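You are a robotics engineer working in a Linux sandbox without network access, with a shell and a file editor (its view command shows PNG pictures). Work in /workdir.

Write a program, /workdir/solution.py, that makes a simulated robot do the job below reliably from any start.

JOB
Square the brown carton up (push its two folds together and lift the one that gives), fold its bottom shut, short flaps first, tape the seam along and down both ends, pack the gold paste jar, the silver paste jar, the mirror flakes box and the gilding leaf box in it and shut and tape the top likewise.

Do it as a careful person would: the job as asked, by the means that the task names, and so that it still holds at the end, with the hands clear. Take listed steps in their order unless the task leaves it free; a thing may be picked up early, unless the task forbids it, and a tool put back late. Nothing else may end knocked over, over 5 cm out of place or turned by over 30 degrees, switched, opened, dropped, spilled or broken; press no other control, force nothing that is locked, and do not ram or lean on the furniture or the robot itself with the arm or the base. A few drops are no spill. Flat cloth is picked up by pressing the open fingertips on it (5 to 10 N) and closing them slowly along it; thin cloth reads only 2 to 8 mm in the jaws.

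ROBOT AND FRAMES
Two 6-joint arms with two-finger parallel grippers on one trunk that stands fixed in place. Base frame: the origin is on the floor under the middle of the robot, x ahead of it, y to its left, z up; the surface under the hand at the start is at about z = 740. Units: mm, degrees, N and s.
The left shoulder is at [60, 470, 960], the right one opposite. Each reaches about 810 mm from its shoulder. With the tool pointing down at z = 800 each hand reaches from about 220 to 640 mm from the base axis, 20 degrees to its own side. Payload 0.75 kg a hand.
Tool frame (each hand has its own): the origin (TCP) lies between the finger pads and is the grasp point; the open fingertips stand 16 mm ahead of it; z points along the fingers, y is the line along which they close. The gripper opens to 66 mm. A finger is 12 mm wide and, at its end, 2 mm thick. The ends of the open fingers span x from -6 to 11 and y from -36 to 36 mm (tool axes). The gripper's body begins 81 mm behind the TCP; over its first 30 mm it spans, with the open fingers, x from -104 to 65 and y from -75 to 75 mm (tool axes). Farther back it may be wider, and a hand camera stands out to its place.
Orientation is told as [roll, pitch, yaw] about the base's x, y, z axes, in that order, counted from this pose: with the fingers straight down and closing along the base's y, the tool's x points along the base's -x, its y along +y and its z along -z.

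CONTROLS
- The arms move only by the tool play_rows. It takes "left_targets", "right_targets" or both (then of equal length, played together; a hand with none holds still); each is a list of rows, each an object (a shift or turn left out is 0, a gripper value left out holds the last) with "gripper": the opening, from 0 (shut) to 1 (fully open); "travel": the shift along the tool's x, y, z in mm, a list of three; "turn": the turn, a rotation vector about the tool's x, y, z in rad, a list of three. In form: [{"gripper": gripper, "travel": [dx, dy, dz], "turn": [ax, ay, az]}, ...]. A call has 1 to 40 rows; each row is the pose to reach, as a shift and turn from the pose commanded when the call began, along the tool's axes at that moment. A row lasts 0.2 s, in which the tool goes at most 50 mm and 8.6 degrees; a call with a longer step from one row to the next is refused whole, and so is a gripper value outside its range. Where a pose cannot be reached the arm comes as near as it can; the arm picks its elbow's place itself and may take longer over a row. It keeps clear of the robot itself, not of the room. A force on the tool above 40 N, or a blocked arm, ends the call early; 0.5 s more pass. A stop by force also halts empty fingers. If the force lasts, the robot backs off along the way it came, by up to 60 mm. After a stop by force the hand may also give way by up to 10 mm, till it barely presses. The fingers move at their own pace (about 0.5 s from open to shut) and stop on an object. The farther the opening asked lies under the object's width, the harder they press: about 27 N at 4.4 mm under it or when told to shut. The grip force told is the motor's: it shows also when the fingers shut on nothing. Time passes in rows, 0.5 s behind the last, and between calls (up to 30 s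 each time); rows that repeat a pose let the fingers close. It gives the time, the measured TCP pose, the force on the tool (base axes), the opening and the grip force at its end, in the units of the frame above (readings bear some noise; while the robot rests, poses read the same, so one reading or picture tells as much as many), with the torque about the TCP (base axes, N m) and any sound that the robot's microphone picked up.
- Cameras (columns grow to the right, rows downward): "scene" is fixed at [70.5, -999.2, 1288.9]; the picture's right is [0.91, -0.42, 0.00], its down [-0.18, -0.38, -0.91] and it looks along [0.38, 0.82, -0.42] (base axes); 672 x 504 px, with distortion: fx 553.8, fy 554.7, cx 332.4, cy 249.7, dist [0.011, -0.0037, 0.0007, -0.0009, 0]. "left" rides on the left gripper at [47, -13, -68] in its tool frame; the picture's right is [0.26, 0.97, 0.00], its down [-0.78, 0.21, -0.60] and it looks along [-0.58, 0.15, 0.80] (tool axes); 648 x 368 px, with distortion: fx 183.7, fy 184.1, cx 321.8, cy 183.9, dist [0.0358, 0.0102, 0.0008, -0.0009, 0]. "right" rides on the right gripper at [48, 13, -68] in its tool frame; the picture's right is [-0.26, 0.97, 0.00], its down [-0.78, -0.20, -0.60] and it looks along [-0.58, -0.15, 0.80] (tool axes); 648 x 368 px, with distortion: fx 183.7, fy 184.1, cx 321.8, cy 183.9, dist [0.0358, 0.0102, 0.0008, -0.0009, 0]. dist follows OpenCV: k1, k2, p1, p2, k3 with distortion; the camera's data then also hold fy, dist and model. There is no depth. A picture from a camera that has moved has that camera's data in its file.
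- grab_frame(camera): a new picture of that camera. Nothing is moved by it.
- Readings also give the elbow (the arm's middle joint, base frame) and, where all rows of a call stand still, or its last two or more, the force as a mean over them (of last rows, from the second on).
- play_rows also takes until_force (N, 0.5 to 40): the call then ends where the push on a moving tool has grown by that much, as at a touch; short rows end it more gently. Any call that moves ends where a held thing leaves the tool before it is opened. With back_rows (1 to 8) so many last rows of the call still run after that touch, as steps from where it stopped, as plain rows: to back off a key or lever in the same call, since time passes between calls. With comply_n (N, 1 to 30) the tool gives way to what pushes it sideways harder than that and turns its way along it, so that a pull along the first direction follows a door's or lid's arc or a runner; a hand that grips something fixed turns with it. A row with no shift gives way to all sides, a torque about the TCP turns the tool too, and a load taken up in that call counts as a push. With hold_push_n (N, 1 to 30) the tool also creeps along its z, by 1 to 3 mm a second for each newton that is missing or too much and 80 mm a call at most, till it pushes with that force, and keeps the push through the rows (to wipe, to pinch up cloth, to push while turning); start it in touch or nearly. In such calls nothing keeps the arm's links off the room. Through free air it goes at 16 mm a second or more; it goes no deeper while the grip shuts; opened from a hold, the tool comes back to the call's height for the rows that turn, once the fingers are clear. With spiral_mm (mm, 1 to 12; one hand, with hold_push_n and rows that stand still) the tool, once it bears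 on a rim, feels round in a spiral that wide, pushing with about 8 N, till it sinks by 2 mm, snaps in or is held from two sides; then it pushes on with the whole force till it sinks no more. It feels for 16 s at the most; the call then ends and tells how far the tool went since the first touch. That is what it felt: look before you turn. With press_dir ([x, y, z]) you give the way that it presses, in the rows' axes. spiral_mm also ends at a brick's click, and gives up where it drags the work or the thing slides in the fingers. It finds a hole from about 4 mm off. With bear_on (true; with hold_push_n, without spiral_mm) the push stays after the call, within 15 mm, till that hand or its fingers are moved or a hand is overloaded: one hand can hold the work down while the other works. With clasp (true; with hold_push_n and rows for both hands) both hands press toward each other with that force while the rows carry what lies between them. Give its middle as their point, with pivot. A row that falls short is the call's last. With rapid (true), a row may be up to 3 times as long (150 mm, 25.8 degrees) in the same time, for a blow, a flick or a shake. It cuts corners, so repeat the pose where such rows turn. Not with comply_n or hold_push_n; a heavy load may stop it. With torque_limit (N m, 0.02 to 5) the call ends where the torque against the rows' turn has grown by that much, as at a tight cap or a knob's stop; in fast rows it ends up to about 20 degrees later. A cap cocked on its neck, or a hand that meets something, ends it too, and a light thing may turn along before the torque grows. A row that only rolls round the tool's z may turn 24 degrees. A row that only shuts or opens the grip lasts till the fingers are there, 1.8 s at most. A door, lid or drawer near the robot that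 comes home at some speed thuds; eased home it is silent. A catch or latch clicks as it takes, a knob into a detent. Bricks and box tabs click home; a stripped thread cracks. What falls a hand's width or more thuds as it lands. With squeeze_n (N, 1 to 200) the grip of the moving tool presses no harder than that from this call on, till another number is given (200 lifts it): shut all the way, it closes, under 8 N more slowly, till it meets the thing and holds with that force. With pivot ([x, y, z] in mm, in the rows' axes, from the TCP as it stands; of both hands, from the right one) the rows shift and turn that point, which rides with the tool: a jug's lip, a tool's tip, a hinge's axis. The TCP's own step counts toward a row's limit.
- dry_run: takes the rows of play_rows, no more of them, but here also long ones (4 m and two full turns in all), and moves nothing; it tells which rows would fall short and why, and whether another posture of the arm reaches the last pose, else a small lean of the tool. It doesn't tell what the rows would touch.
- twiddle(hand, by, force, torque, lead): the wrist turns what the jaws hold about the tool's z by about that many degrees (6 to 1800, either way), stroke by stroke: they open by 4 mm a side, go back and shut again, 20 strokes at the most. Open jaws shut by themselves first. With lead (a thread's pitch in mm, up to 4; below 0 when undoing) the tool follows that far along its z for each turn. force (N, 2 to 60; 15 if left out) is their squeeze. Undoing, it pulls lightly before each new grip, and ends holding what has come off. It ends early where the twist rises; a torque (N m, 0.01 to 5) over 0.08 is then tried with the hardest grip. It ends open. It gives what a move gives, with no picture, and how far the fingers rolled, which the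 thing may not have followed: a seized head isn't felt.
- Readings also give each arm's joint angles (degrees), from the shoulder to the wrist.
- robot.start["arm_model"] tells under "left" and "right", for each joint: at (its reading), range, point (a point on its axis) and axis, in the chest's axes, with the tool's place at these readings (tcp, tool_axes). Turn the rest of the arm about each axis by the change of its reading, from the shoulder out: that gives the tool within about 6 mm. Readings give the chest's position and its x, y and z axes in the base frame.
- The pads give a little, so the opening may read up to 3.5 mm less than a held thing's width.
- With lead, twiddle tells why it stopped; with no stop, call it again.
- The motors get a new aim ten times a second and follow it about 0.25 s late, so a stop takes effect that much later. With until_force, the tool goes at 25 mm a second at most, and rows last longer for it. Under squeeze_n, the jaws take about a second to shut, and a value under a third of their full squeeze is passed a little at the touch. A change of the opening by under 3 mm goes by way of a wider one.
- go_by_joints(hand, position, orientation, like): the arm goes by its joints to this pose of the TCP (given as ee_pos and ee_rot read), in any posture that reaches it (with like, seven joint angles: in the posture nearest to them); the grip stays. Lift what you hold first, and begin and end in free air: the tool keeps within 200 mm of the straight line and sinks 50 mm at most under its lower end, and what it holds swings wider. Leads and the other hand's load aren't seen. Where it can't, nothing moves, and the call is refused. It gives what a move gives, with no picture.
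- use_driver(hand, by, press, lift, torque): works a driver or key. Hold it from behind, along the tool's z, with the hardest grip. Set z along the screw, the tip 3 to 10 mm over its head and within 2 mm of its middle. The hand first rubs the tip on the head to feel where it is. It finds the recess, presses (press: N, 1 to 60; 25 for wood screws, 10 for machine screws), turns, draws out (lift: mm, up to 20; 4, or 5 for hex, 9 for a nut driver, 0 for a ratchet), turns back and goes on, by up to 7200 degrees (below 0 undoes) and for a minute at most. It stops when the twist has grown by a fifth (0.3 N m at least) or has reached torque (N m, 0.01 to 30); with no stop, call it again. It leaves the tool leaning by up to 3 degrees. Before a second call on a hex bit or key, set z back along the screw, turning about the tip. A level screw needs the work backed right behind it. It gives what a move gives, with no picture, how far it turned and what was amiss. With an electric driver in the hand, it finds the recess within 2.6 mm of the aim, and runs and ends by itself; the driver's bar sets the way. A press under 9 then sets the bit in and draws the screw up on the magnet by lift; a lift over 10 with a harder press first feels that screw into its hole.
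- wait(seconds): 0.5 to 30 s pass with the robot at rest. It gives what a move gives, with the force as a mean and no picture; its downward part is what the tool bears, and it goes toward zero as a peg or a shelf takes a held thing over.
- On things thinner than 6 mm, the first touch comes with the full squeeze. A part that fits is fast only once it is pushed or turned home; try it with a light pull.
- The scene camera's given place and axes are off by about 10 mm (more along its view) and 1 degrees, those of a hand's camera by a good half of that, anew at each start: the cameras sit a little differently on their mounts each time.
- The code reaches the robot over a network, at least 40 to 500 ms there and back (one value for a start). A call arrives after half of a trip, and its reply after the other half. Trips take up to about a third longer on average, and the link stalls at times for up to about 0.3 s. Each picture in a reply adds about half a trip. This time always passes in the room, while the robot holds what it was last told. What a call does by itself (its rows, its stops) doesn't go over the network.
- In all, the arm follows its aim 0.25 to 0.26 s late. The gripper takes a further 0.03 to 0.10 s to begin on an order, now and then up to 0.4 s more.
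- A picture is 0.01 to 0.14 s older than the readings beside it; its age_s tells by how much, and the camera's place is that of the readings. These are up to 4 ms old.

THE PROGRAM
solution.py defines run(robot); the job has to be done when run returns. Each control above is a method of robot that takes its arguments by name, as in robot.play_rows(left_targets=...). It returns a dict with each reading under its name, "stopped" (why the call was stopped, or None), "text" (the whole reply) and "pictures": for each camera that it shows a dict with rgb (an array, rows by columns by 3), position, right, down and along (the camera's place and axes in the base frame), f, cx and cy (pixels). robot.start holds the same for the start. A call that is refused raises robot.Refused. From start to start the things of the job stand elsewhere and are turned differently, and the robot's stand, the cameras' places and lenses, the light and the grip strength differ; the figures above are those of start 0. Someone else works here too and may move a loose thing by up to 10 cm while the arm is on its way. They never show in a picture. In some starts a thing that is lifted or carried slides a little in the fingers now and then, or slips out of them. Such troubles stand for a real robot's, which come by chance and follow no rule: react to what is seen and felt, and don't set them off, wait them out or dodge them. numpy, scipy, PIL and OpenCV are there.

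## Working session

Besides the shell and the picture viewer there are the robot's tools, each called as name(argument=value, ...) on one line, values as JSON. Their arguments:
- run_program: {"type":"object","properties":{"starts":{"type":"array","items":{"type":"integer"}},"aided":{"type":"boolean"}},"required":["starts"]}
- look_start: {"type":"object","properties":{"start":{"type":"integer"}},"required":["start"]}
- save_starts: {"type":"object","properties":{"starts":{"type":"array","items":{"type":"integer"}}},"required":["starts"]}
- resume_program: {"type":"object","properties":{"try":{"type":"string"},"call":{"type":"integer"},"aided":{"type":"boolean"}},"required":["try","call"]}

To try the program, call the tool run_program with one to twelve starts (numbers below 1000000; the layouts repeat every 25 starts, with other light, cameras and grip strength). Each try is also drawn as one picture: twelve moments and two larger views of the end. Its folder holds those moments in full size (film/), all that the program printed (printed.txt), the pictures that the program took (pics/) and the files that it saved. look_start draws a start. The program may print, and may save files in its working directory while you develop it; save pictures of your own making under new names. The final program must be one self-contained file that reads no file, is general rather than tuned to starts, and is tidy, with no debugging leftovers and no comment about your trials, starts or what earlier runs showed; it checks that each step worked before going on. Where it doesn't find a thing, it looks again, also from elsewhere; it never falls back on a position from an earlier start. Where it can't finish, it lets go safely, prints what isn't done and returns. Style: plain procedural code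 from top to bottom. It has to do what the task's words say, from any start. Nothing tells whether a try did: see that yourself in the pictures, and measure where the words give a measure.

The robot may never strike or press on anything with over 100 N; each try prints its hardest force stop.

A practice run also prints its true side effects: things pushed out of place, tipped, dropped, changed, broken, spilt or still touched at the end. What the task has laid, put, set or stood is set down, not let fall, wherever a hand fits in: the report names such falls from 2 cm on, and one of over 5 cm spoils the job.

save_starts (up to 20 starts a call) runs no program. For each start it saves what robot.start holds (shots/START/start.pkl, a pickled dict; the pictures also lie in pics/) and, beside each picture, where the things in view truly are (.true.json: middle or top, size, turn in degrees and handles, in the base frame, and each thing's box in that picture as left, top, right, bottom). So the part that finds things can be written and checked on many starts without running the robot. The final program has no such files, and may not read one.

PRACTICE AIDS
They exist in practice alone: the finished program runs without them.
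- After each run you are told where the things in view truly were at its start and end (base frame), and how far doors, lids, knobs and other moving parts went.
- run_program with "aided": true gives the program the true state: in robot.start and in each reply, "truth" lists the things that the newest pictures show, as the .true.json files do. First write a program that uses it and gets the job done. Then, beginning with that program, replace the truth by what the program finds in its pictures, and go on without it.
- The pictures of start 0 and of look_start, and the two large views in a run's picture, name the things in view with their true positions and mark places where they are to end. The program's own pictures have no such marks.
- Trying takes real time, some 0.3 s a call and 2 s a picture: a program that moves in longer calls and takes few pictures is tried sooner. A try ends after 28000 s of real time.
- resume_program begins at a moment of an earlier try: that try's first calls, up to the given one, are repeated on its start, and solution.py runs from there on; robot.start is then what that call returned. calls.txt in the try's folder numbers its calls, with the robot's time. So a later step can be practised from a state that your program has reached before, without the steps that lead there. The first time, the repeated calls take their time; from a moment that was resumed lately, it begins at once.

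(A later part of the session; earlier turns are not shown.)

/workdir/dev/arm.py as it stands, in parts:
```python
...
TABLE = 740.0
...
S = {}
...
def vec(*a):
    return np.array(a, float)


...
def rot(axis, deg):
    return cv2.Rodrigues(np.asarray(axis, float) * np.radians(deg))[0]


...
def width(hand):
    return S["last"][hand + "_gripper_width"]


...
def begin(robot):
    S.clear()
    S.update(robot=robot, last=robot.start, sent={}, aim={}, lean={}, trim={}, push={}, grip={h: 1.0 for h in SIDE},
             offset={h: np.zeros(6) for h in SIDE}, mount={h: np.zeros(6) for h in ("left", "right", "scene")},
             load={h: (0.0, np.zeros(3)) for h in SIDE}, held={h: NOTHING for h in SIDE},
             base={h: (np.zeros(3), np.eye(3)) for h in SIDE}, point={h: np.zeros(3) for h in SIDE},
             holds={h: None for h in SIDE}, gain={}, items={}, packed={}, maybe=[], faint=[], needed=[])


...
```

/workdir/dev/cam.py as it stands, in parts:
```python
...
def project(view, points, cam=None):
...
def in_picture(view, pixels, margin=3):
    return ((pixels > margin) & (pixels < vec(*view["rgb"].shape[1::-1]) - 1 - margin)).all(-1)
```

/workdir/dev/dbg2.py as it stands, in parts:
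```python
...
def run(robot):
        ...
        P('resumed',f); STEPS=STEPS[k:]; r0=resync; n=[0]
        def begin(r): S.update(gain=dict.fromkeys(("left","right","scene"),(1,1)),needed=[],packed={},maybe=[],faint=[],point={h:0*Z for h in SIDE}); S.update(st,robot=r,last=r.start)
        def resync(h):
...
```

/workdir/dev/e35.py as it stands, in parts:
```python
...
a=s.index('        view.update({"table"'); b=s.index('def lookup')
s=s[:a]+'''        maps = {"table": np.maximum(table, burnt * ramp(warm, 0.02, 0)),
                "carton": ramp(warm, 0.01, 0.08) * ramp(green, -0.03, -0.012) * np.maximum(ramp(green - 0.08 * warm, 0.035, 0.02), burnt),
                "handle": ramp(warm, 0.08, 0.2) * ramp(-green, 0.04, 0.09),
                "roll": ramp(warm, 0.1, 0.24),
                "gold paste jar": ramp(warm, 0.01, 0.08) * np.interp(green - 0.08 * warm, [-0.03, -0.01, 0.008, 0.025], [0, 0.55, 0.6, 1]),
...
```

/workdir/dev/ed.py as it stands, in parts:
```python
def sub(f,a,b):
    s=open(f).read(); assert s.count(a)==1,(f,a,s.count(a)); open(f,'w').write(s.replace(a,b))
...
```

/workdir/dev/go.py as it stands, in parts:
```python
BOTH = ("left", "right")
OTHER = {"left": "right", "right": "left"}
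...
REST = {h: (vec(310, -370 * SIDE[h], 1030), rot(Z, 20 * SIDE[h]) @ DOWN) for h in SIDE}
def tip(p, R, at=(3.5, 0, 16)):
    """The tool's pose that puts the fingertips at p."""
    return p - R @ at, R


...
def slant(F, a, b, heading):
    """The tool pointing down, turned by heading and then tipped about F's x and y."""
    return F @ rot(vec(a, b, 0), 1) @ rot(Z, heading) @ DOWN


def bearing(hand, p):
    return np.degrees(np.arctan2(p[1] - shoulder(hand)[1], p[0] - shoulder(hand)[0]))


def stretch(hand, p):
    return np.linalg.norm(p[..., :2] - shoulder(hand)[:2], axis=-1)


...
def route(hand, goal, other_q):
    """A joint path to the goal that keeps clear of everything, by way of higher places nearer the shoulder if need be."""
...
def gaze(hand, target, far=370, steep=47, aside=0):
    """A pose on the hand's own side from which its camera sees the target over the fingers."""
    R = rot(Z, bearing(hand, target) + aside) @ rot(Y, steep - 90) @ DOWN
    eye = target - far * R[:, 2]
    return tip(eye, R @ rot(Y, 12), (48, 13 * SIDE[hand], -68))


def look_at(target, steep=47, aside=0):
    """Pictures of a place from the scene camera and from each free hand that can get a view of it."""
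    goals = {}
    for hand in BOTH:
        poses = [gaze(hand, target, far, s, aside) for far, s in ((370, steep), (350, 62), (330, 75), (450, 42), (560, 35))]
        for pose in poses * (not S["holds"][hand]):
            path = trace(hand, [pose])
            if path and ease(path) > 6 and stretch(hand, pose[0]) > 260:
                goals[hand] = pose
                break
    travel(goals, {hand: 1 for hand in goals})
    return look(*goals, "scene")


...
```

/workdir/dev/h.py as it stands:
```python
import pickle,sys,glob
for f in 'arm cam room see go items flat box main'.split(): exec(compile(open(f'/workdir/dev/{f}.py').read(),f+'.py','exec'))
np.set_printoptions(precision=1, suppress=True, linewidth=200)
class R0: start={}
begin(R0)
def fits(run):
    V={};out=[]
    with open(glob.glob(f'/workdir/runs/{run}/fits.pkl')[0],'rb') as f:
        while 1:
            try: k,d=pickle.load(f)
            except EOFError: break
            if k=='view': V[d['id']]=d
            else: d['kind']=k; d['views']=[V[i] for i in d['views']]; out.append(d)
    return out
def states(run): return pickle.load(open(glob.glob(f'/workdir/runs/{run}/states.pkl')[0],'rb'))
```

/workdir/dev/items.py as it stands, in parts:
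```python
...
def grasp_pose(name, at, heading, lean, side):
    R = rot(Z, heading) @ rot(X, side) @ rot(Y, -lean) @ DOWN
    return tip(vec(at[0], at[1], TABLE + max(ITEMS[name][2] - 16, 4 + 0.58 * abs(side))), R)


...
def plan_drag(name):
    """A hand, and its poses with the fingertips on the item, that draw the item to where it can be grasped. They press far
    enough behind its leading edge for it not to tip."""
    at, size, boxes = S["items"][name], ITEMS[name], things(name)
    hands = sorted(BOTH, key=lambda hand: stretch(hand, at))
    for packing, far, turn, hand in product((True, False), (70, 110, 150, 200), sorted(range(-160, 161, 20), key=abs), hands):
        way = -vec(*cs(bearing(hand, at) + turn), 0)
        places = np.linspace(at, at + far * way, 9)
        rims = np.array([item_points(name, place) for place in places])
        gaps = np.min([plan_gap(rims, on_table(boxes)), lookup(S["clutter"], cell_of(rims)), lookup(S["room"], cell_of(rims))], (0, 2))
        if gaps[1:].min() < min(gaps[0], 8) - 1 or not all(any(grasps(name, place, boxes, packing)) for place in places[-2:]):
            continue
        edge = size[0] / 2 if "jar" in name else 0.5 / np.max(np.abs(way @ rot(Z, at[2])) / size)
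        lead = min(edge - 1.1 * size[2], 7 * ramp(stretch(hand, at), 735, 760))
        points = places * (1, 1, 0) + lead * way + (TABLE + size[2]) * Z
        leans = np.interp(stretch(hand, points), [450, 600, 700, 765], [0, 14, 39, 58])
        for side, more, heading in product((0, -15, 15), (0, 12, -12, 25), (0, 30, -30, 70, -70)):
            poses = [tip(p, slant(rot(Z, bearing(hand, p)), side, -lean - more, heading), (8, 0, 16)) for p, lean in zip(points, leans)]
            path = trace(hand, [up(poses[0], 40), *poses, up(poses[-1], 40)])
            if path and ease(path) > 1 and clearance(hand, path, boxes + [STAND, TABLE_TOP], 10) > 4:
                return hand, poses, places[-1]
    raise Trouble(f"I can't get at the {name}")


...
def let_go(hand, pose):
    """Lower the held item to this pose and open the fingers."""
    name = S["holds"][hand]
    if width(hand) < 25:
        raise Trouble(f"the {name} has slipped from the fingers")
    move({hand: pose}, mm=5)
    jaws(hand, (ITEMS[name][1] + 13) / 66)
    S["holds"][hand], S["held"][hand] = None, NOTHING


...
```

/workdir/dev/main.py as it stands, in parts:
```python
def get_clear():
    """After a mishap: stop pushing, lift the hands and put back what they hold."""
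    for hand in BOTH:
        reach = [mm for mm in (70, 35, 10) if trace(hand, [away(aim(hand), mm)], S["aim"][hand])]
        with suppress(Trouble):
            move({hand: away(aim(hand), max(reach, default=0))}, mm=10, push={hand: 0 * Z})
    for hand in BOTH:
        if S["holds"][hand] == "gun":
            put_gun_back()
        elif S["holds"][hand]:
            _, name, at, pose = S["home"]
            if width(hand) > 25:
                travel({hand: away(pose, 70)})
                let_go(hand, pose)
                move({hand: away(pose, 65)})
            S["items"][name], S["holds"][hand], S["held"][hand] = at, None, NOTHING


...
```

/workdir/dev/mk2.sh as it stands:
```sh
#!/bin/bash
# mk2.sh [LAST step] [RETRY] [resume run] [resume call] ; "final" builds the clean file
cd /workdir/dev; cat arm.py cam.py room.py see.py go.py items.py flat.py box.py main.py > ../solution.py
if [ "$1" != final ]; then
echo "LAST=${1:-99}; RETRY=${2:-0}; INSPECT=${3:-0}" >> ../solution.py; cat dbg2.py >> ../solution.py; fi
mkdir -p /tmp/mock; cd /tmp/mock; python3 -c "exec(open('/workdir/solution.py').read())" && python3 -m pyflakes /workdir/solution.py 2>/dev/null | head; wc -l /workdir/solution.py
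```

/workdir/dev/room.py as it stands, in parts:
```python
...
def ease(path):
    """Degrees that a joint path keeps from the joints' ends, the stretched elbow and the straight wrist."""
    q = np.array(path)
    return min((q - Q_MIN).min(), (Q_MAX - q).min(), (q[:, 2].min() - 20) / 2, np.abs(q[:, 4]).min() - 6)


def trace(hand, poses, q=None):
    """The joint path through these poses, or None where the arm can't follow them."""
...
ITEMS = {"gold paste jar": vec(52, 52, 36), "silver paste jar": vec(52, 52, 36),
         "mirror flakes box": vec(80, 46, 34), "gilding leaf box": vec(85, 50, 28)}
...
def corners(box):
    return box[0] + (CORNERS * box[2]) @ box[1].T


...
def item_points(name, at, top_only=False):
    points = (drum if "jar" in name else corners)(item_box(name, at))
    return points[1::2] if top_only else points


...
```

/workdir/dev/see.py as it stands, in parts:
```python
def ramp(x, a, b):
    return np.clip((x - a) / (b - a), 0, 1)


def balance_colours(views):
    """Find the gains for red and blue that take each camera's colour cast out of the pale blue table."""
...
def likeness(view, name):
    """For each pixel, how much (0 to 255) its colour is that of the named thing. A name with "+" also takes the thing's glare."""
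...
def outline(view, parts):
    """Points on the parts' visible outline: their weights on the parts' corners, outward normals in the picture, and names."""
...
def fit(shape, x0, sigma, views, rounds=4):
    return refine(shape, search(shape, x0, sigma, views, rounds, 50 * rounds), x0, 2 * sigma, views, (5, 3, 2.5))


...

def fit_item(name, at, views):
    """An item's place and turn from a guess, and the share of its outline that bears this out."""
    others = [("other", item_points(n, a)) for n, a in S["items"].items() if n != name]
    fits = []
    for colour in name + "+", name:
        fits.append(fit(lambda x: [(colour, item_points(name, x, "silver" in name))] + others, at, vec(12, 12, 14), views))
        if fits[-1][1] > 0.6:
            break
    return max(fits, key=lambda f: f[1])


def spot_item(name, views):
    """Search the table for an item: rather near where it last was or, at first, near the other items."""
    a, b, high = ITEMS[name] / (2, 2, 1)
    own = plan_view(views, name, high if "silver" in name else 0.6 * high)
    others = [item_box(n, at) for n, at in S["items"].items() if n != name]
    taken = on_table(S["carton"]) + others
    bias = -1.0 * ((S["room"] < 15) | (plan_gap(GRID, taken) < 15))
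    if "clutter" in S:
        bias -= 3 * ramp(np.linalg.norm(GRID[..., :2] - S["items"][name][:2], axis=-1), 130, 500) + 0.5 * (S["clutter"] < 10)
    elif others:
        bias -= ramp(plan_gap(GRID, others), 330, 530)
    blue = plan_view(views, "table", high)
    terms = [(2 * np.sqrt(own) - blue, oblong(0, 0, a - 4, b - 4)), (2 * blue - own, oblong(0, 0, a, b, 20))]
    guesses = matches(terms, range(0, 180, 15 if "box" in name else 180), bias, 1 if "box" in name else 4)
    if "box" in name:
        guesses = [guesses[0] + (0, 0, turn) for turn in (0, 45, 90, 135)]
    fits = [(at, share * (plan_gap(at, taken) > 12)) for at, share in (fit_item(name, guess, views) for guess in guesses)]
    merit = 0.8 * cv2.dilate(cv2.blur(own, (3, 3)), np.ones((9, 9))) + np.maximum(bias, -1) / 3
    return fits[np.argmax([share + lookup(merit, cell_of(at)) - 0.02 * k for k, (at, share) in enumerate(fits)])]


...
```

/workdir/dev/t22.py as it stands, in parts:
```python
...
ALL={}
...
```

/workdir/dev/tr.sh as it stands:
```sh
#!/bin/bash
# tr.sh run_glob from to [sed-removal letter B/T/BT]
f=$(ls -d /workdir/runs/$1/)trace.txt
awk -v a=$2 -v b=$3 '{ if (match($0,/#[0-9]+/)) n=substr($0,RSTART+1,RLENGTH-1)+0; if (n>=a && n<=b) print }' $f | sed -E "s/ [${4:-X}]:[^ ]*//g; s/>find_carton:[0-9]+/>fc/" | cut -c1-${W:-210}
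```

View /workdir/v/a.png

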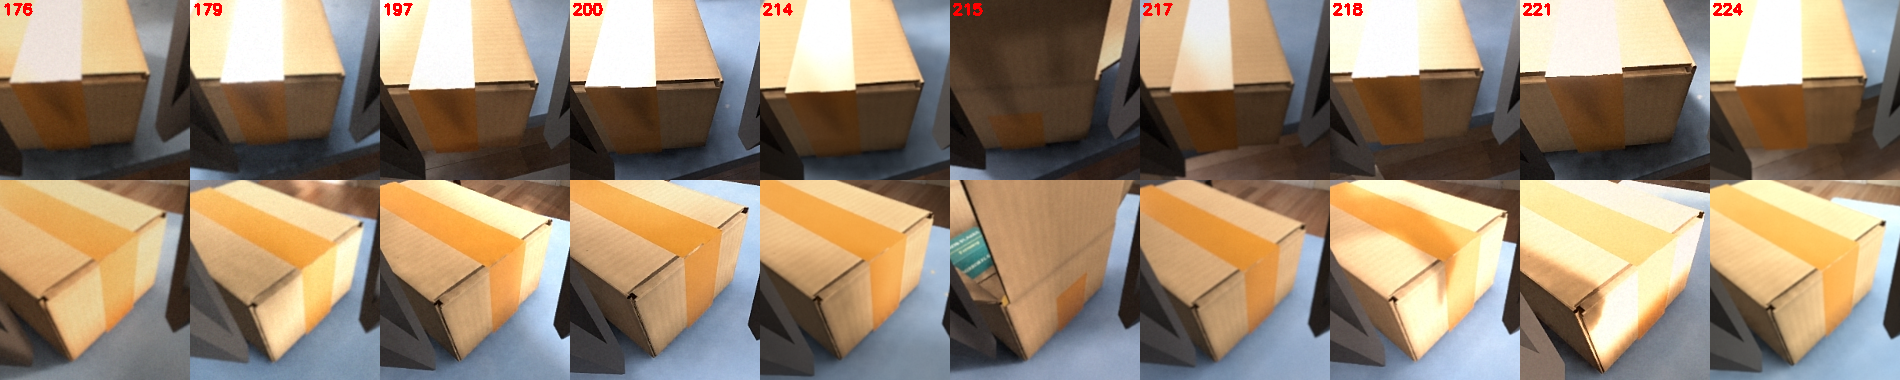

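```bash
cd /workdir/dev; ./tr.sh 062_start215 377 385 | cut -c1-200; grep -n -E ' (gol|sil|mir|gil) |TROUBLE' ../runs/062_start176/out.txt | cut -c1-130 | sed -n '8,40p'; python3 - <<'E'
exec(open('h.py').read())
F=fits('062_start215'); d=[d for d in F if d['n']==378][0]; S.update(d['S']); n='gilding leaf box'
h,p,to=plan_drag(n); print(h,to,S['items'][n],[ (q[0]+q[1]@vec(8,0,16)) for q in p[::4]],np.round(p[0][1]*10))
ims=[cv2.imread(f'../runs/062_start215/s{k}_{h}.jpg')[:,130:520] for k in (378,385)]
import glob
cv2.imwrite('../v/a.png',np.hstack(ims))
E
```

```text
#377 606s pack>take>drag:1168 L[607 -12 824]e[3 -2 6]F[3 -2 2]w65.9 q42 R[311 -370 1031]e[1 0 1]F[-5 -1 -3]w65.9 q113 C[371 -32 -19 89 47 0] B:90,90,90,90 T:,-0,-53,-52 gol[73 -35 -68]t0 sil[71 23 -68
>>   #378 gil pack>take>drag>find:978 [599 -19 165] moved[-3 3 0] sh0.83 err[-2 3 0]
#379 608s pack>take>drag:1170 L[605 -11 792]e[1 0 3]F[-10 8 4]w10.2 q42 C[371 -32 -19 89 47 0] B:90,90,90,90 T:,-0,-53,-52 gol[73 -35 -68]t0 sil[71 23 -68]t0 mir[-66 -20 -69]t0 
#380 609s pack>take>drag:1171 L[605 -10 783]e[2 0 5]F[-9 6 9]w9.6 q42 C[371 -32 -19 89 47 0] B:90,90,90,90 T:,-0,-53,-52 gol[73 -35 -68]t0 sil[71 23 -68]t0 mir[-66 -20 -69]t0 
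#381 615s pack>take>drag:1172 L[591 59 764]e[-5 2 -17]F[11 -6 -5]w10.2 q51 C[371 -32 -19 89 47 0] B:90,90,90,90 T:,-0,-53,-52 gol[73 -35 -68]t0 sil[71 23 -68]t0 mir[-66 -20 -69]t0 
#382 616s pack>take>drag:1173 L[591 59 764]e[-4 2 -16]F[5 -3 -2]w10.2 q51 C[371 -32 -19 89 47 0] B:90,90,90,90 T:,-0,-53,-52 gol[73 -35 -68]t0 sil[71 23 -68]t0 mir[-66 -20 -69]t0 
#383 617s pack>take>drag:1173 L[595 57 792]e[0 0 -4]F[-1 0 -4]w10.2 q51 C[371 -32 -19 89 47 0] B:90,90,90,90 T:,-0,-53,-52 gol[73 -35 -68]t0 sil[71 23 -68]t0 mir[-66 -20 -69]t0 
#384 618s pack>take>drag:1174 L[598 55 831]e[2 -2 1]F[-1 0 -4]w65.9 q50 C[371 -32 -19 89 47 0] B:90,90,90,90 T:,-0,-53,-52 gol[73 -35 -68]t0 sil[71 23 -68]t0 mir[-66 -20 -69]t0 
>>   #385 gil pack>take>drag>find:978 [596 10 174] moved[4 -38 8] sh0.30 err[1 2 1]
12:  #42 mir slid>put_>take>find:978 [506 -13 67] moved[-1 -2 0] sh0.90 err[-1 0 0]
13:  #44 mir slid>put_>take>find:978 [506 -13 67] moved[0 0 0] sh0.86 err[-1 0 0]
14:  #54 mir slid>put_>find:978 [590 -601 -14] moved[0 -1 0] sh0.88 err[0 0 0]
17:  #69 sil slid>put_>take>find:978 [475 142 6] moved[-4 -4 1] sh0.79 err[-1 1 0]
18:  #72 sil slid>put_>take>find:978 [476 141 -8] moved[0 0 -13] sh0.65 err[0 1 0]
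19:  #81 sil slid>put_>find:978 [478 180 -35] moved[-2 0 0] sh0.88 err[0 2 0]
55:  #302 gol pack>take>find:978 [564 131 4] moved[-3 -3 -3] sh0.79 err[0 2 0]
56:  #305 gol pack>take>find:978 [565 131 3] moved[1 0 -1] sh0.67 err[1 2 0]
59:  #339 sil pack>take>find:978 [478 180 -32] moved[0 0 3] sh0.79 err[0 2 0]
60:  #342 sil pack>take>find:978 [478 124 -29] moved[-1 -56 3] sh0.12 err[-9 24 0]
61:  #346 sil pack>take>find:978 [465 175 -26] moved[-13 -6 5] sh0.12 err[-22 75 0]
62:  #346 sil pack>take>find:985 [483 103 0] moved[0 0 0] sh0.31 err[-4 4 0]
63:  #350 sil pack>take>find:978 [459 168 -46] moved[-19 -12 -15] sh0.11 err[-28 68 0]
64:  #350 sil pack>take>find:985 [486 102 8] moved[0 0 0] sh0.32 err[-1 2 0]
65:  #354 sil pack>take>find:978 [457 160 -14] moved[-21 -20 17] sh0.11 err[-30 61 0]
66:  #354 sil pack>take>find:985 [485 102 2] moved[0 0 0] sh0.34 err[-2 3 0]
67:TROUBLE Trouble('the left hand has no clear way to [ 296.   24. 1014.]') [('pack', 1930), ('take_item', 1127), ('still_there', 
78:  #362 sil pack>take>find:978 [461 155 -22] moved[-18 -25 9] sh0.05 err[-26 55 0]
79:  #366 sil pack>take>find:978 [484 125 -49] moved[6 -55 -18] sh0.12 err[-3 26 0]
80:  #366 sil pack>take>find:985 [483 104 0] moved[0 0 0] sh0.32 err[-4 4 0]
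81:  #370 sil pack>take>find:978 [465 159 -34] moved[-13 -21 -2] sh0.05 err[-22 60 0]
82:  #370 sil pack>take>find:985 [486 102 -4] moved[0 0 0] sh0.30 err[-1 3 0]
83:  #374 sil pack>take>find:978 [468 166 -42] moved[-11 -15 -11] sh0.08 err[-19 66 0]
84:  #374 sil pack>take>find:985 [485 103 3] moved[0 0 0] sh0.34 err[-2 4 0]
85:TROUBLE Trouble('the left hand has no clear way to [ 296.   24. 1014.]') [('pack', 1930), ('take_item', 1117), ('find_item', 99
95:  #382 sil pack>take>find:978 [483 145 -40] moved[5 -35 -8] sh0.08 err[-4 46 0]
96:  #386 sil pack>take>find:978 [477 120 -35] moved[-1 -60 -4] sh0.18 err[-10 20 0]
97:  #386 sil pack>take>find:985 [483 104 1] moved[0 0 0] sh0.30 err[-4 4 0]
98:  #390 sil pack>take>find:978 [483 122 -14] moved[5 -59 17] sh0.11 err[-4 22 0]
99:  #390 sil pack>take>find:985 [486 102 -8] moved[0 0 0] sh0.32 err[-1 3 0]
100:  #394 sil pack>take>find:978 [458 160 -30] moved[-21 -20 1] sh0.09 err[-29 61 0]
101:  #394 sil pack>take>find:985 [485 103 6] moved[0 0 0] sh0.34 err[-2 3 0]
102:TROUBLE Trouble('the left hand has no clear way to [ 296.   24. 1014.]') [('pack', 1930), ('take_item', 1117), ('find_item', 9
left [592.8  48.3 165.5] [602.3 -21.1 165.5] [array([602.8, -24.8, 768. ]), array([598.1,   9.9, 768. ]), array([593.3,  44.5, 768. ])] [[-9. -3.  4.]
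 [-5.  6. -7.]
 [-0. -8. -6.]]
```

View /workdir/v/a.png

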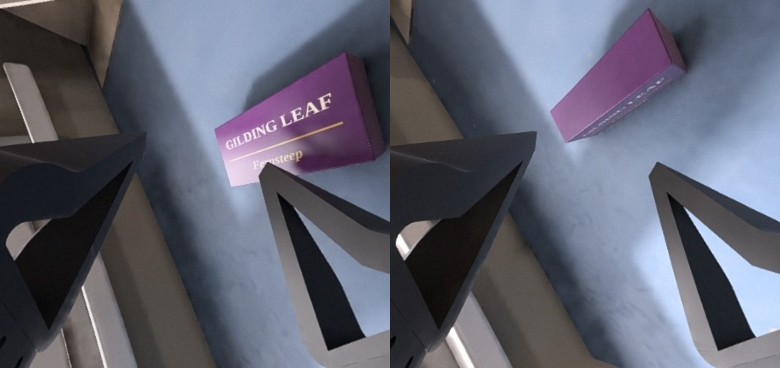

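```bash
cd /workdir/dev; python3 - <<'E'
exec(open('h.py').read())
F=fits('062_start176'); d=[d for d in F if d['n']==354][-1]; S.update(d['S']); n='silver paste jar'; cr=[]
c=vec(*d['true'][:2],770)
for v in d['views']:
    p=project(v,c)
    if in_picture(v,p): cr.append(np.vstack([cv2.resize(cv2.getRectSubPix(m,(80,60),tuple(p)),(240,180)) for m in (v['rgb'][...,::-1].copy(),np.dstack([likeness(v,n),likeness(v,n+'+'),likeness(v,n+'+')]))]))
cv2.imwrite('../v/a.png',np.hstack(cr))
E
grep -h 'drag:11[0-9][0-9] ' ../runs/0{57,60,61,62}*/trace.txt | wc -l;  grep 'drag>find' ../runs/0{57,60,61,62}*/out.txt | grep -v start215 | cut -c9-150 | sed 's/.out.txt//' | head -50
```

```text
56
057_start140:  #428 gil pack>take>drag>find:944 [602 -23 166] moved[-2 0 0] sh0.88 err[-1 0 0]
057_start140:  #436 gil pack>take>drag>find:944 [608 -90 160] moved[-7 1 -5] sh0.88 err[-1 1 0]
060_start152:  #394 gil pack>take>drag>find:945 [603 110 69] moved[2 3 0] sh0.72 err[1 4 0]
060_start152:  #402 gil pack>take>drag>find:945 [550 143 67] moved[6 -2 -1] sh0.88 err[0 2 1]
061_start187:  #383 gil pack>take>drag>find:947 [612 38 73] moved[-1 2 1] sh0.77 err[1 3 1]
061_start187:  #389 gil pack>take>drag>find:947 [555 79 74] moved[-3 0 2] sh0.90 err[0 3 0]
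061_start197:  #337 gol pack>take>drag>find:947 [423 125 3] moved[1 1 8] sh0.68 err[-1 2 0]
061_start197:  #343 gol pack>take>drag>find:947 [479 164 -7] moved[0 -2 -2] sh0.67 err[-1 2 0]
061_start198:  #410 gil pack>take>drag>find:947 [656 -148 125] moved[1 0 -1] sh0.76 err[2 1 0]
061_start198:  #417 gil pack>take>drag>find:947 [598 -178 125] moved[4 4 0] sh0.92 err[0 2 0]
```

View /workdir/v/a.png

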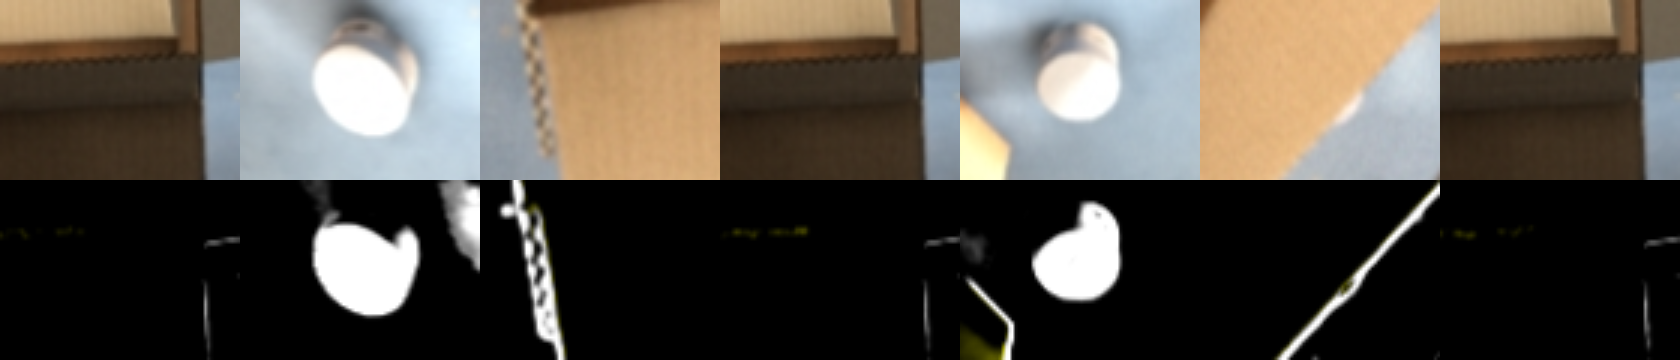

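```bash
cd /workdir/dev; mkdir -p old/062; cp arm.py cam.py room.py see.py go.py items.py flat.py box.py main.py old/062/; cat > e38.py <<'E'
exec(open('ed.py').read())
for f in 'room.py see.py go.py items.py box.py'.split():
    s=open(f).read(); open(f,'w').write(s.replace('ITEMS[name]','S["size"][name]'))
sub('arm.py','gain={}, items={}, packed={}, maybe=[], faint=[], needed=[])','gain={},\n             size=dict(ITEMS), items={}, packed={}, maybe=[], faint=[], needed=[])')
s=open('see.py').read()
a=s.index('def fit_item'); b=s.index('def spot_item')
s=s[:a]+'''def fit_item(name, at, views):
    """An item's place and turn from a guess, and the share of its outline that bears this out. Where a box matches far
    better lying on its side, its width and height are exchanged."""
    def trial():
        fits = []
        for colour in name + "+", name:
            fits.append(fit(lambda x: [(colour, item_points(name, x, "silver" in name))] + others, at, vec(12, 12, 14), views))
            if fits[-1][1] > 0.6:
                break
        return max(fits, key=lambda f: f[1])
    others = [("other", item_points(n, a)) for n, a in S["items"].items() if n != name]
    others += [("other", corners(box)) for box in S["carton"] if box[0][2] > TABLE + 20]
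    found, size = trial(), S["size"][name]
    if "box" in name and 0.15 < found[1] < 0.5:
        S["size"][name] = size[[0, 2, 1]]
        tipped = trial()
        if tipped[1] > max(0.62, found[1] + 0.25):
            return tipped
        S["size"][name] = size
    return found


'''+s[b:]
open('see.py','w').write(s)
sub('go.py','''    goals = {}
    for hand in BOTH:
        poses = [gaze(hand, target, far, s, aside) for far, s in ((370, steep), (350, 62), (330, 75), (450, 42), (560, 35))]
        for pose in poses * (not S["holds"][hand]):
            path = trace(hand, [pose])
            if path and ease(path) > 6 and stretch(hand, pose[0]) > 260:
                goals[hand] = pose
                break
''','''    goals, ends = {}, dict(S["aim"])
    for hand in sorted((h for h in BOTH if not S["holds"][h]), key=lambda h: stretch(h, target)):
        for pose in [gaze(hand, target, far, s, aside) for far, s in ((370, steep), (350, 62), (330, 75), (450, 42), (560, 35))] + [REST[hand]]:
            path = trace(hand, [pose])
            if path and ease(path) > 6 and stretch(hand, pose[0]) > 260:
                with suppress(Trouble):
                    ends[hand], goals[hand] = route(hand, pose, ends[OTHER[hand]])[-1], pose
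                    break
''')
sub('items.py','''    if width(hand) < 25:''','''    if width(hand) < 15:''')
sub('main.py','if width(hand) > 25:','if width(hand) > 15:')
sub('items.py','lead = min(edge - 1.1 * size[2], 7 * ramp(stretch(hand, at), 735, 760))','lead = min(max(edge - 1.35 * size[2], 10 - edge), 7 * ramp(stretch(hand, at), 735, 760))')
sub('items.py','''            poses = [tip(p, slant(rot(Z, bearing(hand, p)), side, -lean - more, heading), (8, 0, 16)) for p, lean in zip(points, leans)]
''','''            turns = [slant(rot(Z, bearing(hand, p)), side, -lean - more, heading) for p, lean in zip(points, leans)]
            poses = [tip(p, R, (8, np.clip(-30 * R[2, 1], -7, 7), 16)) for p, R in zip(points, turns)]
''')
sub('dbg2.py','needed=[],packed={},','needed=[],size=dict(ITEMS),packed={},')
E
python3 e38.py; ./mk2.sh 99 1 1; cat > t29.py <<'E'
__name__='x'; exec(open('t22.py').read()); __name__='__main__'
from multiprocessing import Pool
def job(n):
    F=fits(ALL[n].split('/')[-1]); begin(R0); balance_colours(F[0]['views']); gain=S['gain']; out=[]; seen=set()
    for d in F[1:]:
        if d['kind']!='item' or len(d['views'])>8 or d['true'][0]>2000 or d['r'][1]>.62 or len(out)>40: continue
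        S.update(d['S'],gain=gain,size=dict(ITEMS)); name=d['args'][0]
        x,s=fit_item(*d['args'],d['views']); out.append((n,d['n'],name[:3],len(d['views']),d['T'][name]['tilt'],int((S['size'][name]!=ITEMS[name]).any()),round(float(d['r'][1]),2),round(float(s),2),int(np.linalg.norm(d['r'][0][:2]-d['true'][:2])),int(np.linalg.norm(x[:2]-d['true'][:2]))))
    return out
out=sum(Pool(2).imap(job,[n for n in ALL if int(ALL[n].split('/')[-1][:3])>54]),[]); print(len(out))
print('tipped',[(o[3],o[5],o[7],o[9]) for o in out if o[4]>45])
print('false',[o for o in out if o[4]<45 and o[5]])
print('changed',[o for o in out if o[4]<45 and abs(o[6]-o[7])>.2])
E
time python3 t29.py
```

```text
2157 /workdir/solution.py
356
tipped [(1, 1, 0.74, 1), (4, 1, 0.92, 1), (7, 1, 0.93, 0), (7, 1, 0.97, 0), (7, 1, 0.84, 2), (1, 0, 0.55, 24), (1, 1, 0.79, 1), (4, 1, 0.86, 0), (7, 1, 0.88, 0), (7, 1, 0.94, 0), (7, 0, 0.51, 13), (1, 0, 0.53, 24), (1, 1, 0.76, 1), (4, 1, 0.86, 1), (7, 1, 0.89, 0), (7, 1, 0.93, 0), (7, 1, 0.84, 2), (1, 0, 0.58, 23), (1, 1, 0.79, 1), (4, 1, 0.86, 1), (7, 1, 0.89, 1), (7, 1, 0.92, 0), (7, 0, 0.5, 12), (1, 0, 0.48, 25), (1, 1, 0.76, 1), (4, 1, 0.84, 0), (7, 1, 0.88, 0), (7, 1, 0.93, 0), (7, 1, 0.86, 2), (1, 1, 0.76, 1), (4, 1, 0.84, 1), (7, 1, 0.85, 1), (7, 1, 0.92, 0), (7, 0, 0.5, 12), (1, 0, 0.47, 25), (4, 1, 0.83, 1), (7, 1, 0.79, 1), (7, 1, 0.91, 0), (7, 1, 0.86, 1), (1, 0, 0.44, 25), (4, 1, 0.81, 1), (1, 1, 0.84, 2), (4, 1, 0.88, 2), (4, 1, 0.87, 2), (7, 1, 0.88, 2), (7, 1, 0.87, 2), (7, 1, 0.95, 0), (7, 1, 0.95, 0), (1, 1, 0.76, 2), (4, 1, 0.87, 2), (4, 1, 0.87, 2), (7, 1, 0.77, 2), (7, 1, 0.77, 2), (7, 1, 0.95, 0), (7, 1, 0.95, 0), (1, 1, 0.91, 2), (4, 1, 0.9, 2), (4, 1, 0.9, 2), (1, 1, 0.89, 2), (1, 0, 0.0, 34), (4, 1, 0.84, 2), (4, 1, 0.84, 2), (7, 1, 0.83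, 2), (7, 1, 0.83, 2), (1, 1, 0.86, 2), (4, 1, 0.89, 2), (4, 1, 0.9, 2), (1, 1, 0.91, 2), (1, 1, 0.93, 3), (0, 0, 0.0, 3), (3, 1, 0.94, 0), (3, 1, 0.91, 0), (6, 1, 0.92, 0), (6, 1, 0.92, 0), (1, 1, 0.91, 2), (1, 1, 0.88, 2), (0, 0, 0.0, 3), (3, 1, 0.93, 0), (3, 1, 0.93, 0), (6, 1, 0.95, 1), (6, 1, 0.95, 1), (1, 1, 0.9, 2)]
false []
changed [(106, 320, 'sil', 7, 0, 0, 0.57, 0.83, 4, 4), (91, 313, 'sil', 1, 0, 0, 0.42, 0.81, 1, 1), (91, 315, 'sil', 1, 0, 0, 0.3, 0.56, 1, 1), (99, 29, 'gil', 1, 0, 0, 0.55, 0.81, 1, 1), (118, 325, 'gol', 1, 0, 0, 0.24, 0.45, 181, 183), (118, 336, 'gol', 1, 0, 0, 0.25, 0.57, 181, 197), (118, 346, 'gol', 1, 0, 0, 0.29, 0.73, 174, 216), (118, 369, 'gol', 1, 0, 0, 0.24, 0.7, 178, 217), (118, 407, 'gol', 1, 0, 0, 0.19, 0.42, 178, 182), (118, 417, 'gol', 1, 0, 0, 0.23, 0.73, 174, 217), (118, 452, 'gol', 1, 0, 0, 0.24, 0.57, 177, 211), (133, 71, 'sil', 1, 0, 0, 0.33, 0.63, 2, 2), (133, 359, 'sil', 1, 0, 0, 0.35, 0.63, 1, 1), (133, 361, 'sil', 1, 0, 0, 0.26, 0.47, 12, 1), (133, 364, 'sil', 3, 0, 0, 0.37, 0.68, 0, 1), (133, 364, 'sil', 3, 0, 0, 0.38, 0.67, 0, 1), (133, 366, 'sil', 1, 0, 0, 0.33, 0.6, 2, 2), (133, 368, 'sil', 1, 0, 0, 0.16, 0.56, 12, 3), (133, 371, 'sil', 3, 0, 0, 0.42, 0.73, 0, 2), (133, 371, 'sil', 3, 0, 0, 0.47, 0.69, 0, 2), (133, 373, 'sil', 1, 0, 0, 0.26, 0.63, 2, 2), (133, 375, 'sil', 1, 0, 0, 0.19, 0.58, 14, 3), (133, 378, 'sil', 3, 0, 0, 0.4, 0.66, 0, 1), (133, 378, 'sil', 3, 0, 0, 0.39, 0.71, 0, 1), (133, 380, 'sil', 1, 0, 0, 0.33, 0.65, 1, 1), (133, 382, 'sil', 1, 0, 0, 0.26, 0.53, 12, 3), (133, 385, 'sil', 3, 0, 0, 0.41, 0.62, 0, 1), (133, 385, 'sil', 3, 0, 0, 0.43, 0.69, 1, 1), (133, 387, 'sil', 1, 0, 0, 0.28, 0.58, 2, 2), (133, 389, 'sil', 1, 0, 0, 0.19, 0.53, 14, 3), (133, 392, 'sil', 3, 0, 0, 0.4, 0.68, 0, 2), (133, 392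, 'sil', 3, 0, 0, 0.41, 0.62, 0, 1), (133, 394, 'sil', 1, 0, 0, 0.3, 0.6, 1, 2), (133, 396, 'sil', 1, 0, 0, 0.21, 0.49, 12, 3), (133, 399, 'sil', 3, 0, 0, 0.43, 0.64, 0, 1), (133, 399, 'sil', 3, 0, 0, 0.4, 0.62, 0, 1), (133, 407, 'sil', 1, 0, 0, 0.3, 0.65, 11, 2), (133, 409, 'sil', 1, 0, 0, 0.21, 0.56, 13, 3), (133, 412, 'sil', 3, 0, 0, 0.4, 0.74, 1, 1), (133, 412, 'sil', 3, 0, 0, 0.38, 0.71, 0, 2), (133, 414, 'sil', 1, 0, 0, 0.33, 0.65, 1, 2), (133, 416, 'sil', 1, 0, 0, 0.26, 0.56, 12, 3), (133, 419, 'sil', 3, 0, 0, 0.38, 0.68, 0, 1), (133, 419, 'sil', 3, 0, 0, 0.41, 0.64, 1, 1), (133, 421, 'sil', 1, 0, 0, 0.37, 0.67, 1, 1), (133, 423, 'sil', 1, 0, 0, 0.21, 0.51, 13, 3), (133, 426, 'sil', 3, 0, 0, 0.4, 0.64, 0, 1), (143, 321, 'gol', 1, 0, 0, 0.6, 0.84, 1, 1), (155, 403, 'gil', 1, 0, 0, 0.58, 0.88, 0, 0), (176, 346, 'sil', 4, 0, 0, 0.31, 0.63, 5, 5), (176, 350, 'sil', 7, 0, 0, 0.32, 0.69, 2, 3), (176, 354, 'sil', 7, 0, 0, 0.34, 0.82, 3, 3), (176, 370, 'sil', 7, 0, 0, 0.05, 0.38, 63, 8), (176, 370, 'sil', 7, 0, 0, 0.3, 0.62, 2, 2), (176, 374, 'sil', 7, 0, 0, 0.34, 0.8, 4, 3), (176, 386, 'sil', 4, 0, 0, 0.3, 0.53, 5, 5), (176, 390, 'sil', 7, 0, 0, 0.32, 0.65, 3, 3), (176, 394, 'sil', 7, 0, 0, 0.34, 0.79, 3, 4), (176, 410, 'sil', 7, 0, 0, 0.32, 0.6, 4, 2), (176, 410, 'sil', 7, 0, 0, 0.3, 0.66, 2, 2), (176, 414, 'sil', 7, 0, 0, 0.36, 0.8, 3, 3), (176, 414, 'sil', 7, 0, 0, 0.33, 0.76, 3, 2), (176, 426, 'sil', 4, 0, 0, 0.31, 0.54, 5, 5), (176, 430, 'sil', 7, 0, 0, 0.3, 0.61, 3, 3), (176, 434, 'sil', 7, 0, 0, 0.35, 0.79, 4, 4), (218, 199, 'mir', 3, 0, 0, 0.62, 0.87, 2, 2)]
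real	1m15.981s
user	2m12.146s
sys	0m5.522s
```

```bash
cd /workdir/dev; sed -i 's/if "box" in name and 0.15 < found\[1\] < 0.5:/if "box" in name and 0.15 < found[1] < 0.6:/' see.py; grep ' gol ' ../runs/057_start118/out.txt | head -12 | cut -c1-120; python3 - <<'E'
exec(open('h.py').read())
F=fits('057_start118'); balance_colours(F[0]['views']); gain=S['gain']; ims=[]
for d in F:
    if d['kind']=='item' and d['n'] in (325,336,346) and len(d['views'])==1:
        S.update(d['S'],gain=gain,size=dict(ITEMS)); name=d['args'][0]; v=d['views'][0]; im=v['rgb'][...,::-1].copy(); x,s=fit_item(*d['args'],[v]); print(d['args'],x,s,S['at'])
        for at,c in (d['true'],(0,255,0)),(x,(0,0,255)):
            P_=item_points(name,at); w,_,_=outline(v,[(name,P_)])
            for p in project(v,w@P_): cv2.circle(im,tuple(map(int,p+.5)),1,c,-1)
        ims.append(im)
cv2.imwrite('../v/a.png',np.hstack(ims))
E
```

```text
grep: ../runs/057_start118/out.txt: No such file or directory
Traceback (most recent call last):
  File "<stdin>", line 2, in <module>
  File "<string>", line 8, in fits
IndexError: list index out of range
```

View /workdir/v/a.png

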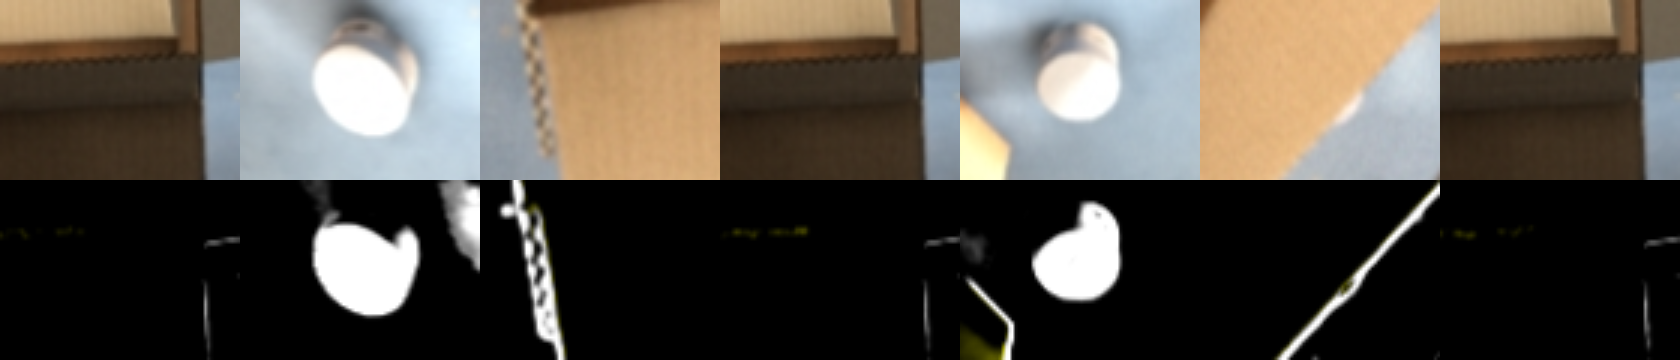

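```bash
cd /workdir/dev; R=$(ls -d ../runs/*start118 | tail -1); grep ' gol ' $R/out.txt | head -12 | cut -c1-120; python3 - $(basename $R) <<'E'
exec(open('h.py').read())
F=fits(sys.argv[1]); balance_colours(F[0]['views']); gain=S['gain']; ims=[]
for d in F:
    if d['kind']=='item' and d['n'] in (325,336,346) and len(d['views'])==1:
        S.update(d['S'],gain=gain,size=dict(ITEMS)); name=d['args'][0]; v=d['views'][0]; im=v['rgb'][...,::-1].copy(); x,s=fit_item(*d['args'],[v]); print(d['args'],x,s,S['at'])
        for at,c in (d['true'],(0,255,0)),(x,(0,0,255)):
            P_=item_points(name,at); w,_,_=outline(v,[(name,P_)])
            for p in project(v,w@P_): cv2.circle(im,tuple(map(int,p+.5)),1,c,-1)
        ims.append(im)
cv2.imwrite('../v/a.png',np.hstack(ims))
E
```

```text
  #27 gol >survey:927 [349 -66 -8] moved[0 0 0] sh0.89 err[0 0 0]
  #65 gol slid>put_>take>find:937 [348 -64 -6] moved[0 2 2] sh0.81 err[0 1 0]
  #67 gol slid>put_>take>find:937 [350 -64 -6] moved[1 0 0] sh0.77 err[1 2 0]
  #76 gol slid>put_>find:937 [668 -338 -4] moved[8 2 -16] sh0.37 err[8 3 0]
  #79 gol slid>put_>find:942 [741 -514 18] moved[0 0 0] sh0.57 err[81 -172 0]
  #325 gol pack>take>find:937 [739 -505 5] moved[-1 9 -13] sh0.24 err[80 -163 0]
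  #329 gol pack>take>find:942 [660 -339 -6] moved[0 0 0] sh0.86 err[0 2 0]
  #331 gol pack>take>find:937 [667 -339 -16] moved[7 1 -10] sh0.33 err[7 3 0]
  #334 gol pack>take>find:942 [741 -513 16] moved[0 0 0] sh0.52 err[82 -171 0]
  #336 gol pack>take>find:937 [740 -504 3] moved[-1 9 -13] sh0.25 err[80 -162 0]
  #339 gol pack>take>find:942 [660 -339 9] moved[0 0 0] sh0.86 err[1 2 0]
  #341 gol pack>take>find:937 [667 -338 17] moved[7 1 8] sh0.37 err[8 4 0]
('gold paste jar', array([ 740.6, -513.9,   18.4])) [ 739.  -506.5   21.5] 0.45 [372.3 -30.8 -18.1  89.5   7.7   0.6 -57.6 -53.9]
('gold paste jar', array([ 741.1, -512.7,   16.1])) [ 741.5 -521.7   16.1] 0.5714285714285714 [372.3 -30.8 -18.1  89.5   7.7   0.6 -57.6 -53.9]
('gold paste jar', array([ 740.8, -513.3,    1.4])) [ 782.1 -519.8   -8.2] 0.7272727272727273 [372.3 -30.8 -18.1  89.5   7.7   0.6 -57.6 -53.9]
```

View /workdir/v/a.png

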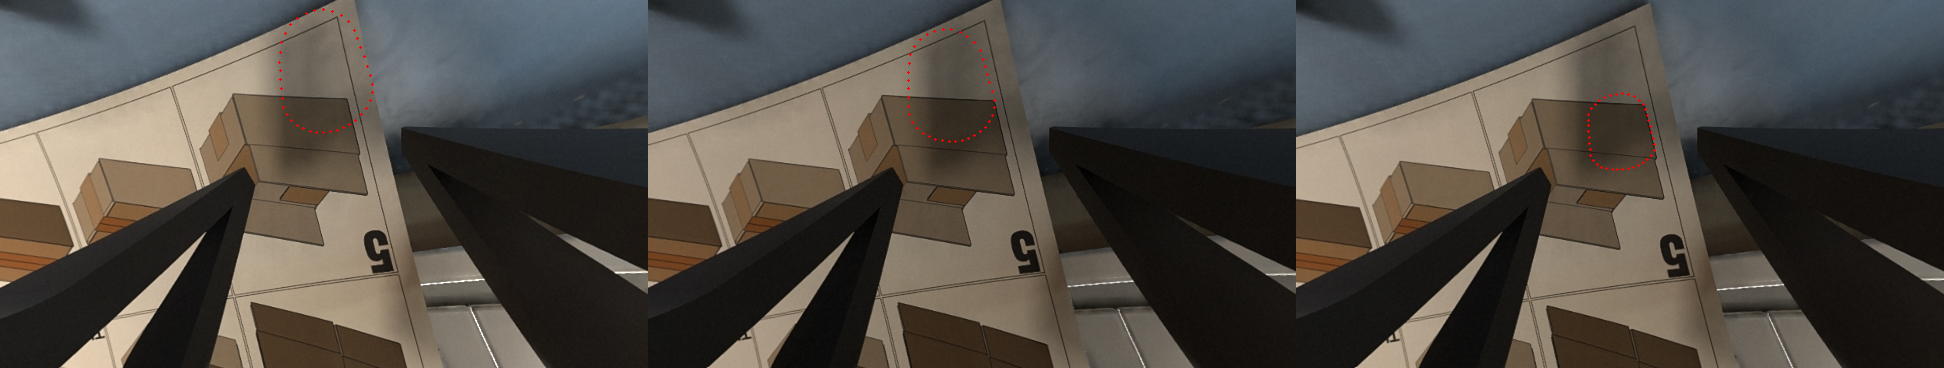

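```bash
cd /workdir/dev; ./mk2.sh 99 1 1; grep '==' ../runs/062_start215/out.txt | cut -c1-60 | tail -8; grep -B4 -A6 'TROUBLE' ../runs/062_start221/out.txt | cut -c1-170; python3 mock2.py | cut -c1-230 | grep -v -E '^L[0-9]+ cpu[0-9]+ sim' | head
```

```text
2157 /workdir/solution.py
== #273 455s pack the gold paste jar C[371 -32 -19 89 47 0] 
== #307 501s pack the silver paste jar C[371 -32 -19 89 47 0
== #340 546s pack the mirror flakes box C[371 -32 -19 89 47 
== #376 598s pack the gilding leaf box C[371 -32 -19 89 47 0
== #556 854s pack the gilding leaf box C[371 -32 -19 89 47 0
== #640 970s pack the gilding leaf box C[371 -32 -19 89 47 0
== #720 1087s pack the gilding leaf box C[371 -32 -19 89 47 
== #807 1205s pack the gilding leaf box C[371 -32 -19 89 47 
  #418 fit shut>fold>find_carton:1039 w3 [372 -34 -15 90 88 88 35 -9] sh0.58 err[-0.9  0.7 -0.6 -0.6] B:,90,90, T:73,74,-3,-4
  #418 fit shut>fold>find_carton:1039 w3 [372 -34 -15 90 90 90 90 90] sh0.48 err[-0.9  0.8 -0.5 -0.6] B:,90,90, T:73,74,-3,-4
  #418 fit shut>fold>find_carton:1039 w3 [373 -35 -15 90 11 -1 -43 -42] sh0.45 err[-0.7  0.4 -0.5 -0.6] B:,90,90, T:73,74,-3,-4
  #418 fit shut>fold>find_carton:1039 w8 [373 -34 -15 90 75 75 -6 -9] sh0.61 err[-0.8  0.8 -0.6 -0.6] B:,90,90, T:73,74,-3,-4
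TROUBLE Trouble("the short flaps didn't fold") [('shut_flaps', 1662), ('fold_short', 1621)]
  #424 fit >find_carton:1039 w1 [373 -34 -15 90 10 27 -7 1] sh0.67 err[-0.5  1.  -0.4 -0.6] B:,90,90, T:73,74,-3,-4
  #424 fit >find_carton:1039 w3 [373 -34 -15 90 10 26 -6 -7] sh0.65 err[-0.5  0.9 -0.5 -0.6] B:,90,90, T:73,74,-3,-4
  #424 fit >find_carton:1039 w3 [373 -34 -15 90 10 24 -7 1] sh0.68 err[-0.5  0.9 -0.4 -0.6] B:,90,90, T:73,74,-3,-4
  #424 fit >find_carton:1039 w3 [373 -34 -15 90 80 80 -6 -7] sh0.63 err[-0.8  1.  -0.5 -0.6] B:,90,90, T:73,74,-3,-4
  #424 fit >find_carton:1039 w3 [373 -34 -15 90 88 88 40 45] sh0.54 err[-0.8  1.1 -0.5 -0.6] B:,90,90, T:73,74,-3,-4
  #424 fit >find_carton:1039 w3 [373 -34 -15 90 88 88 35 -7] sh0.57 err[-0.8  1.  -0.5 -0.6] B:,90,90, T:73,74,-3,-4
```

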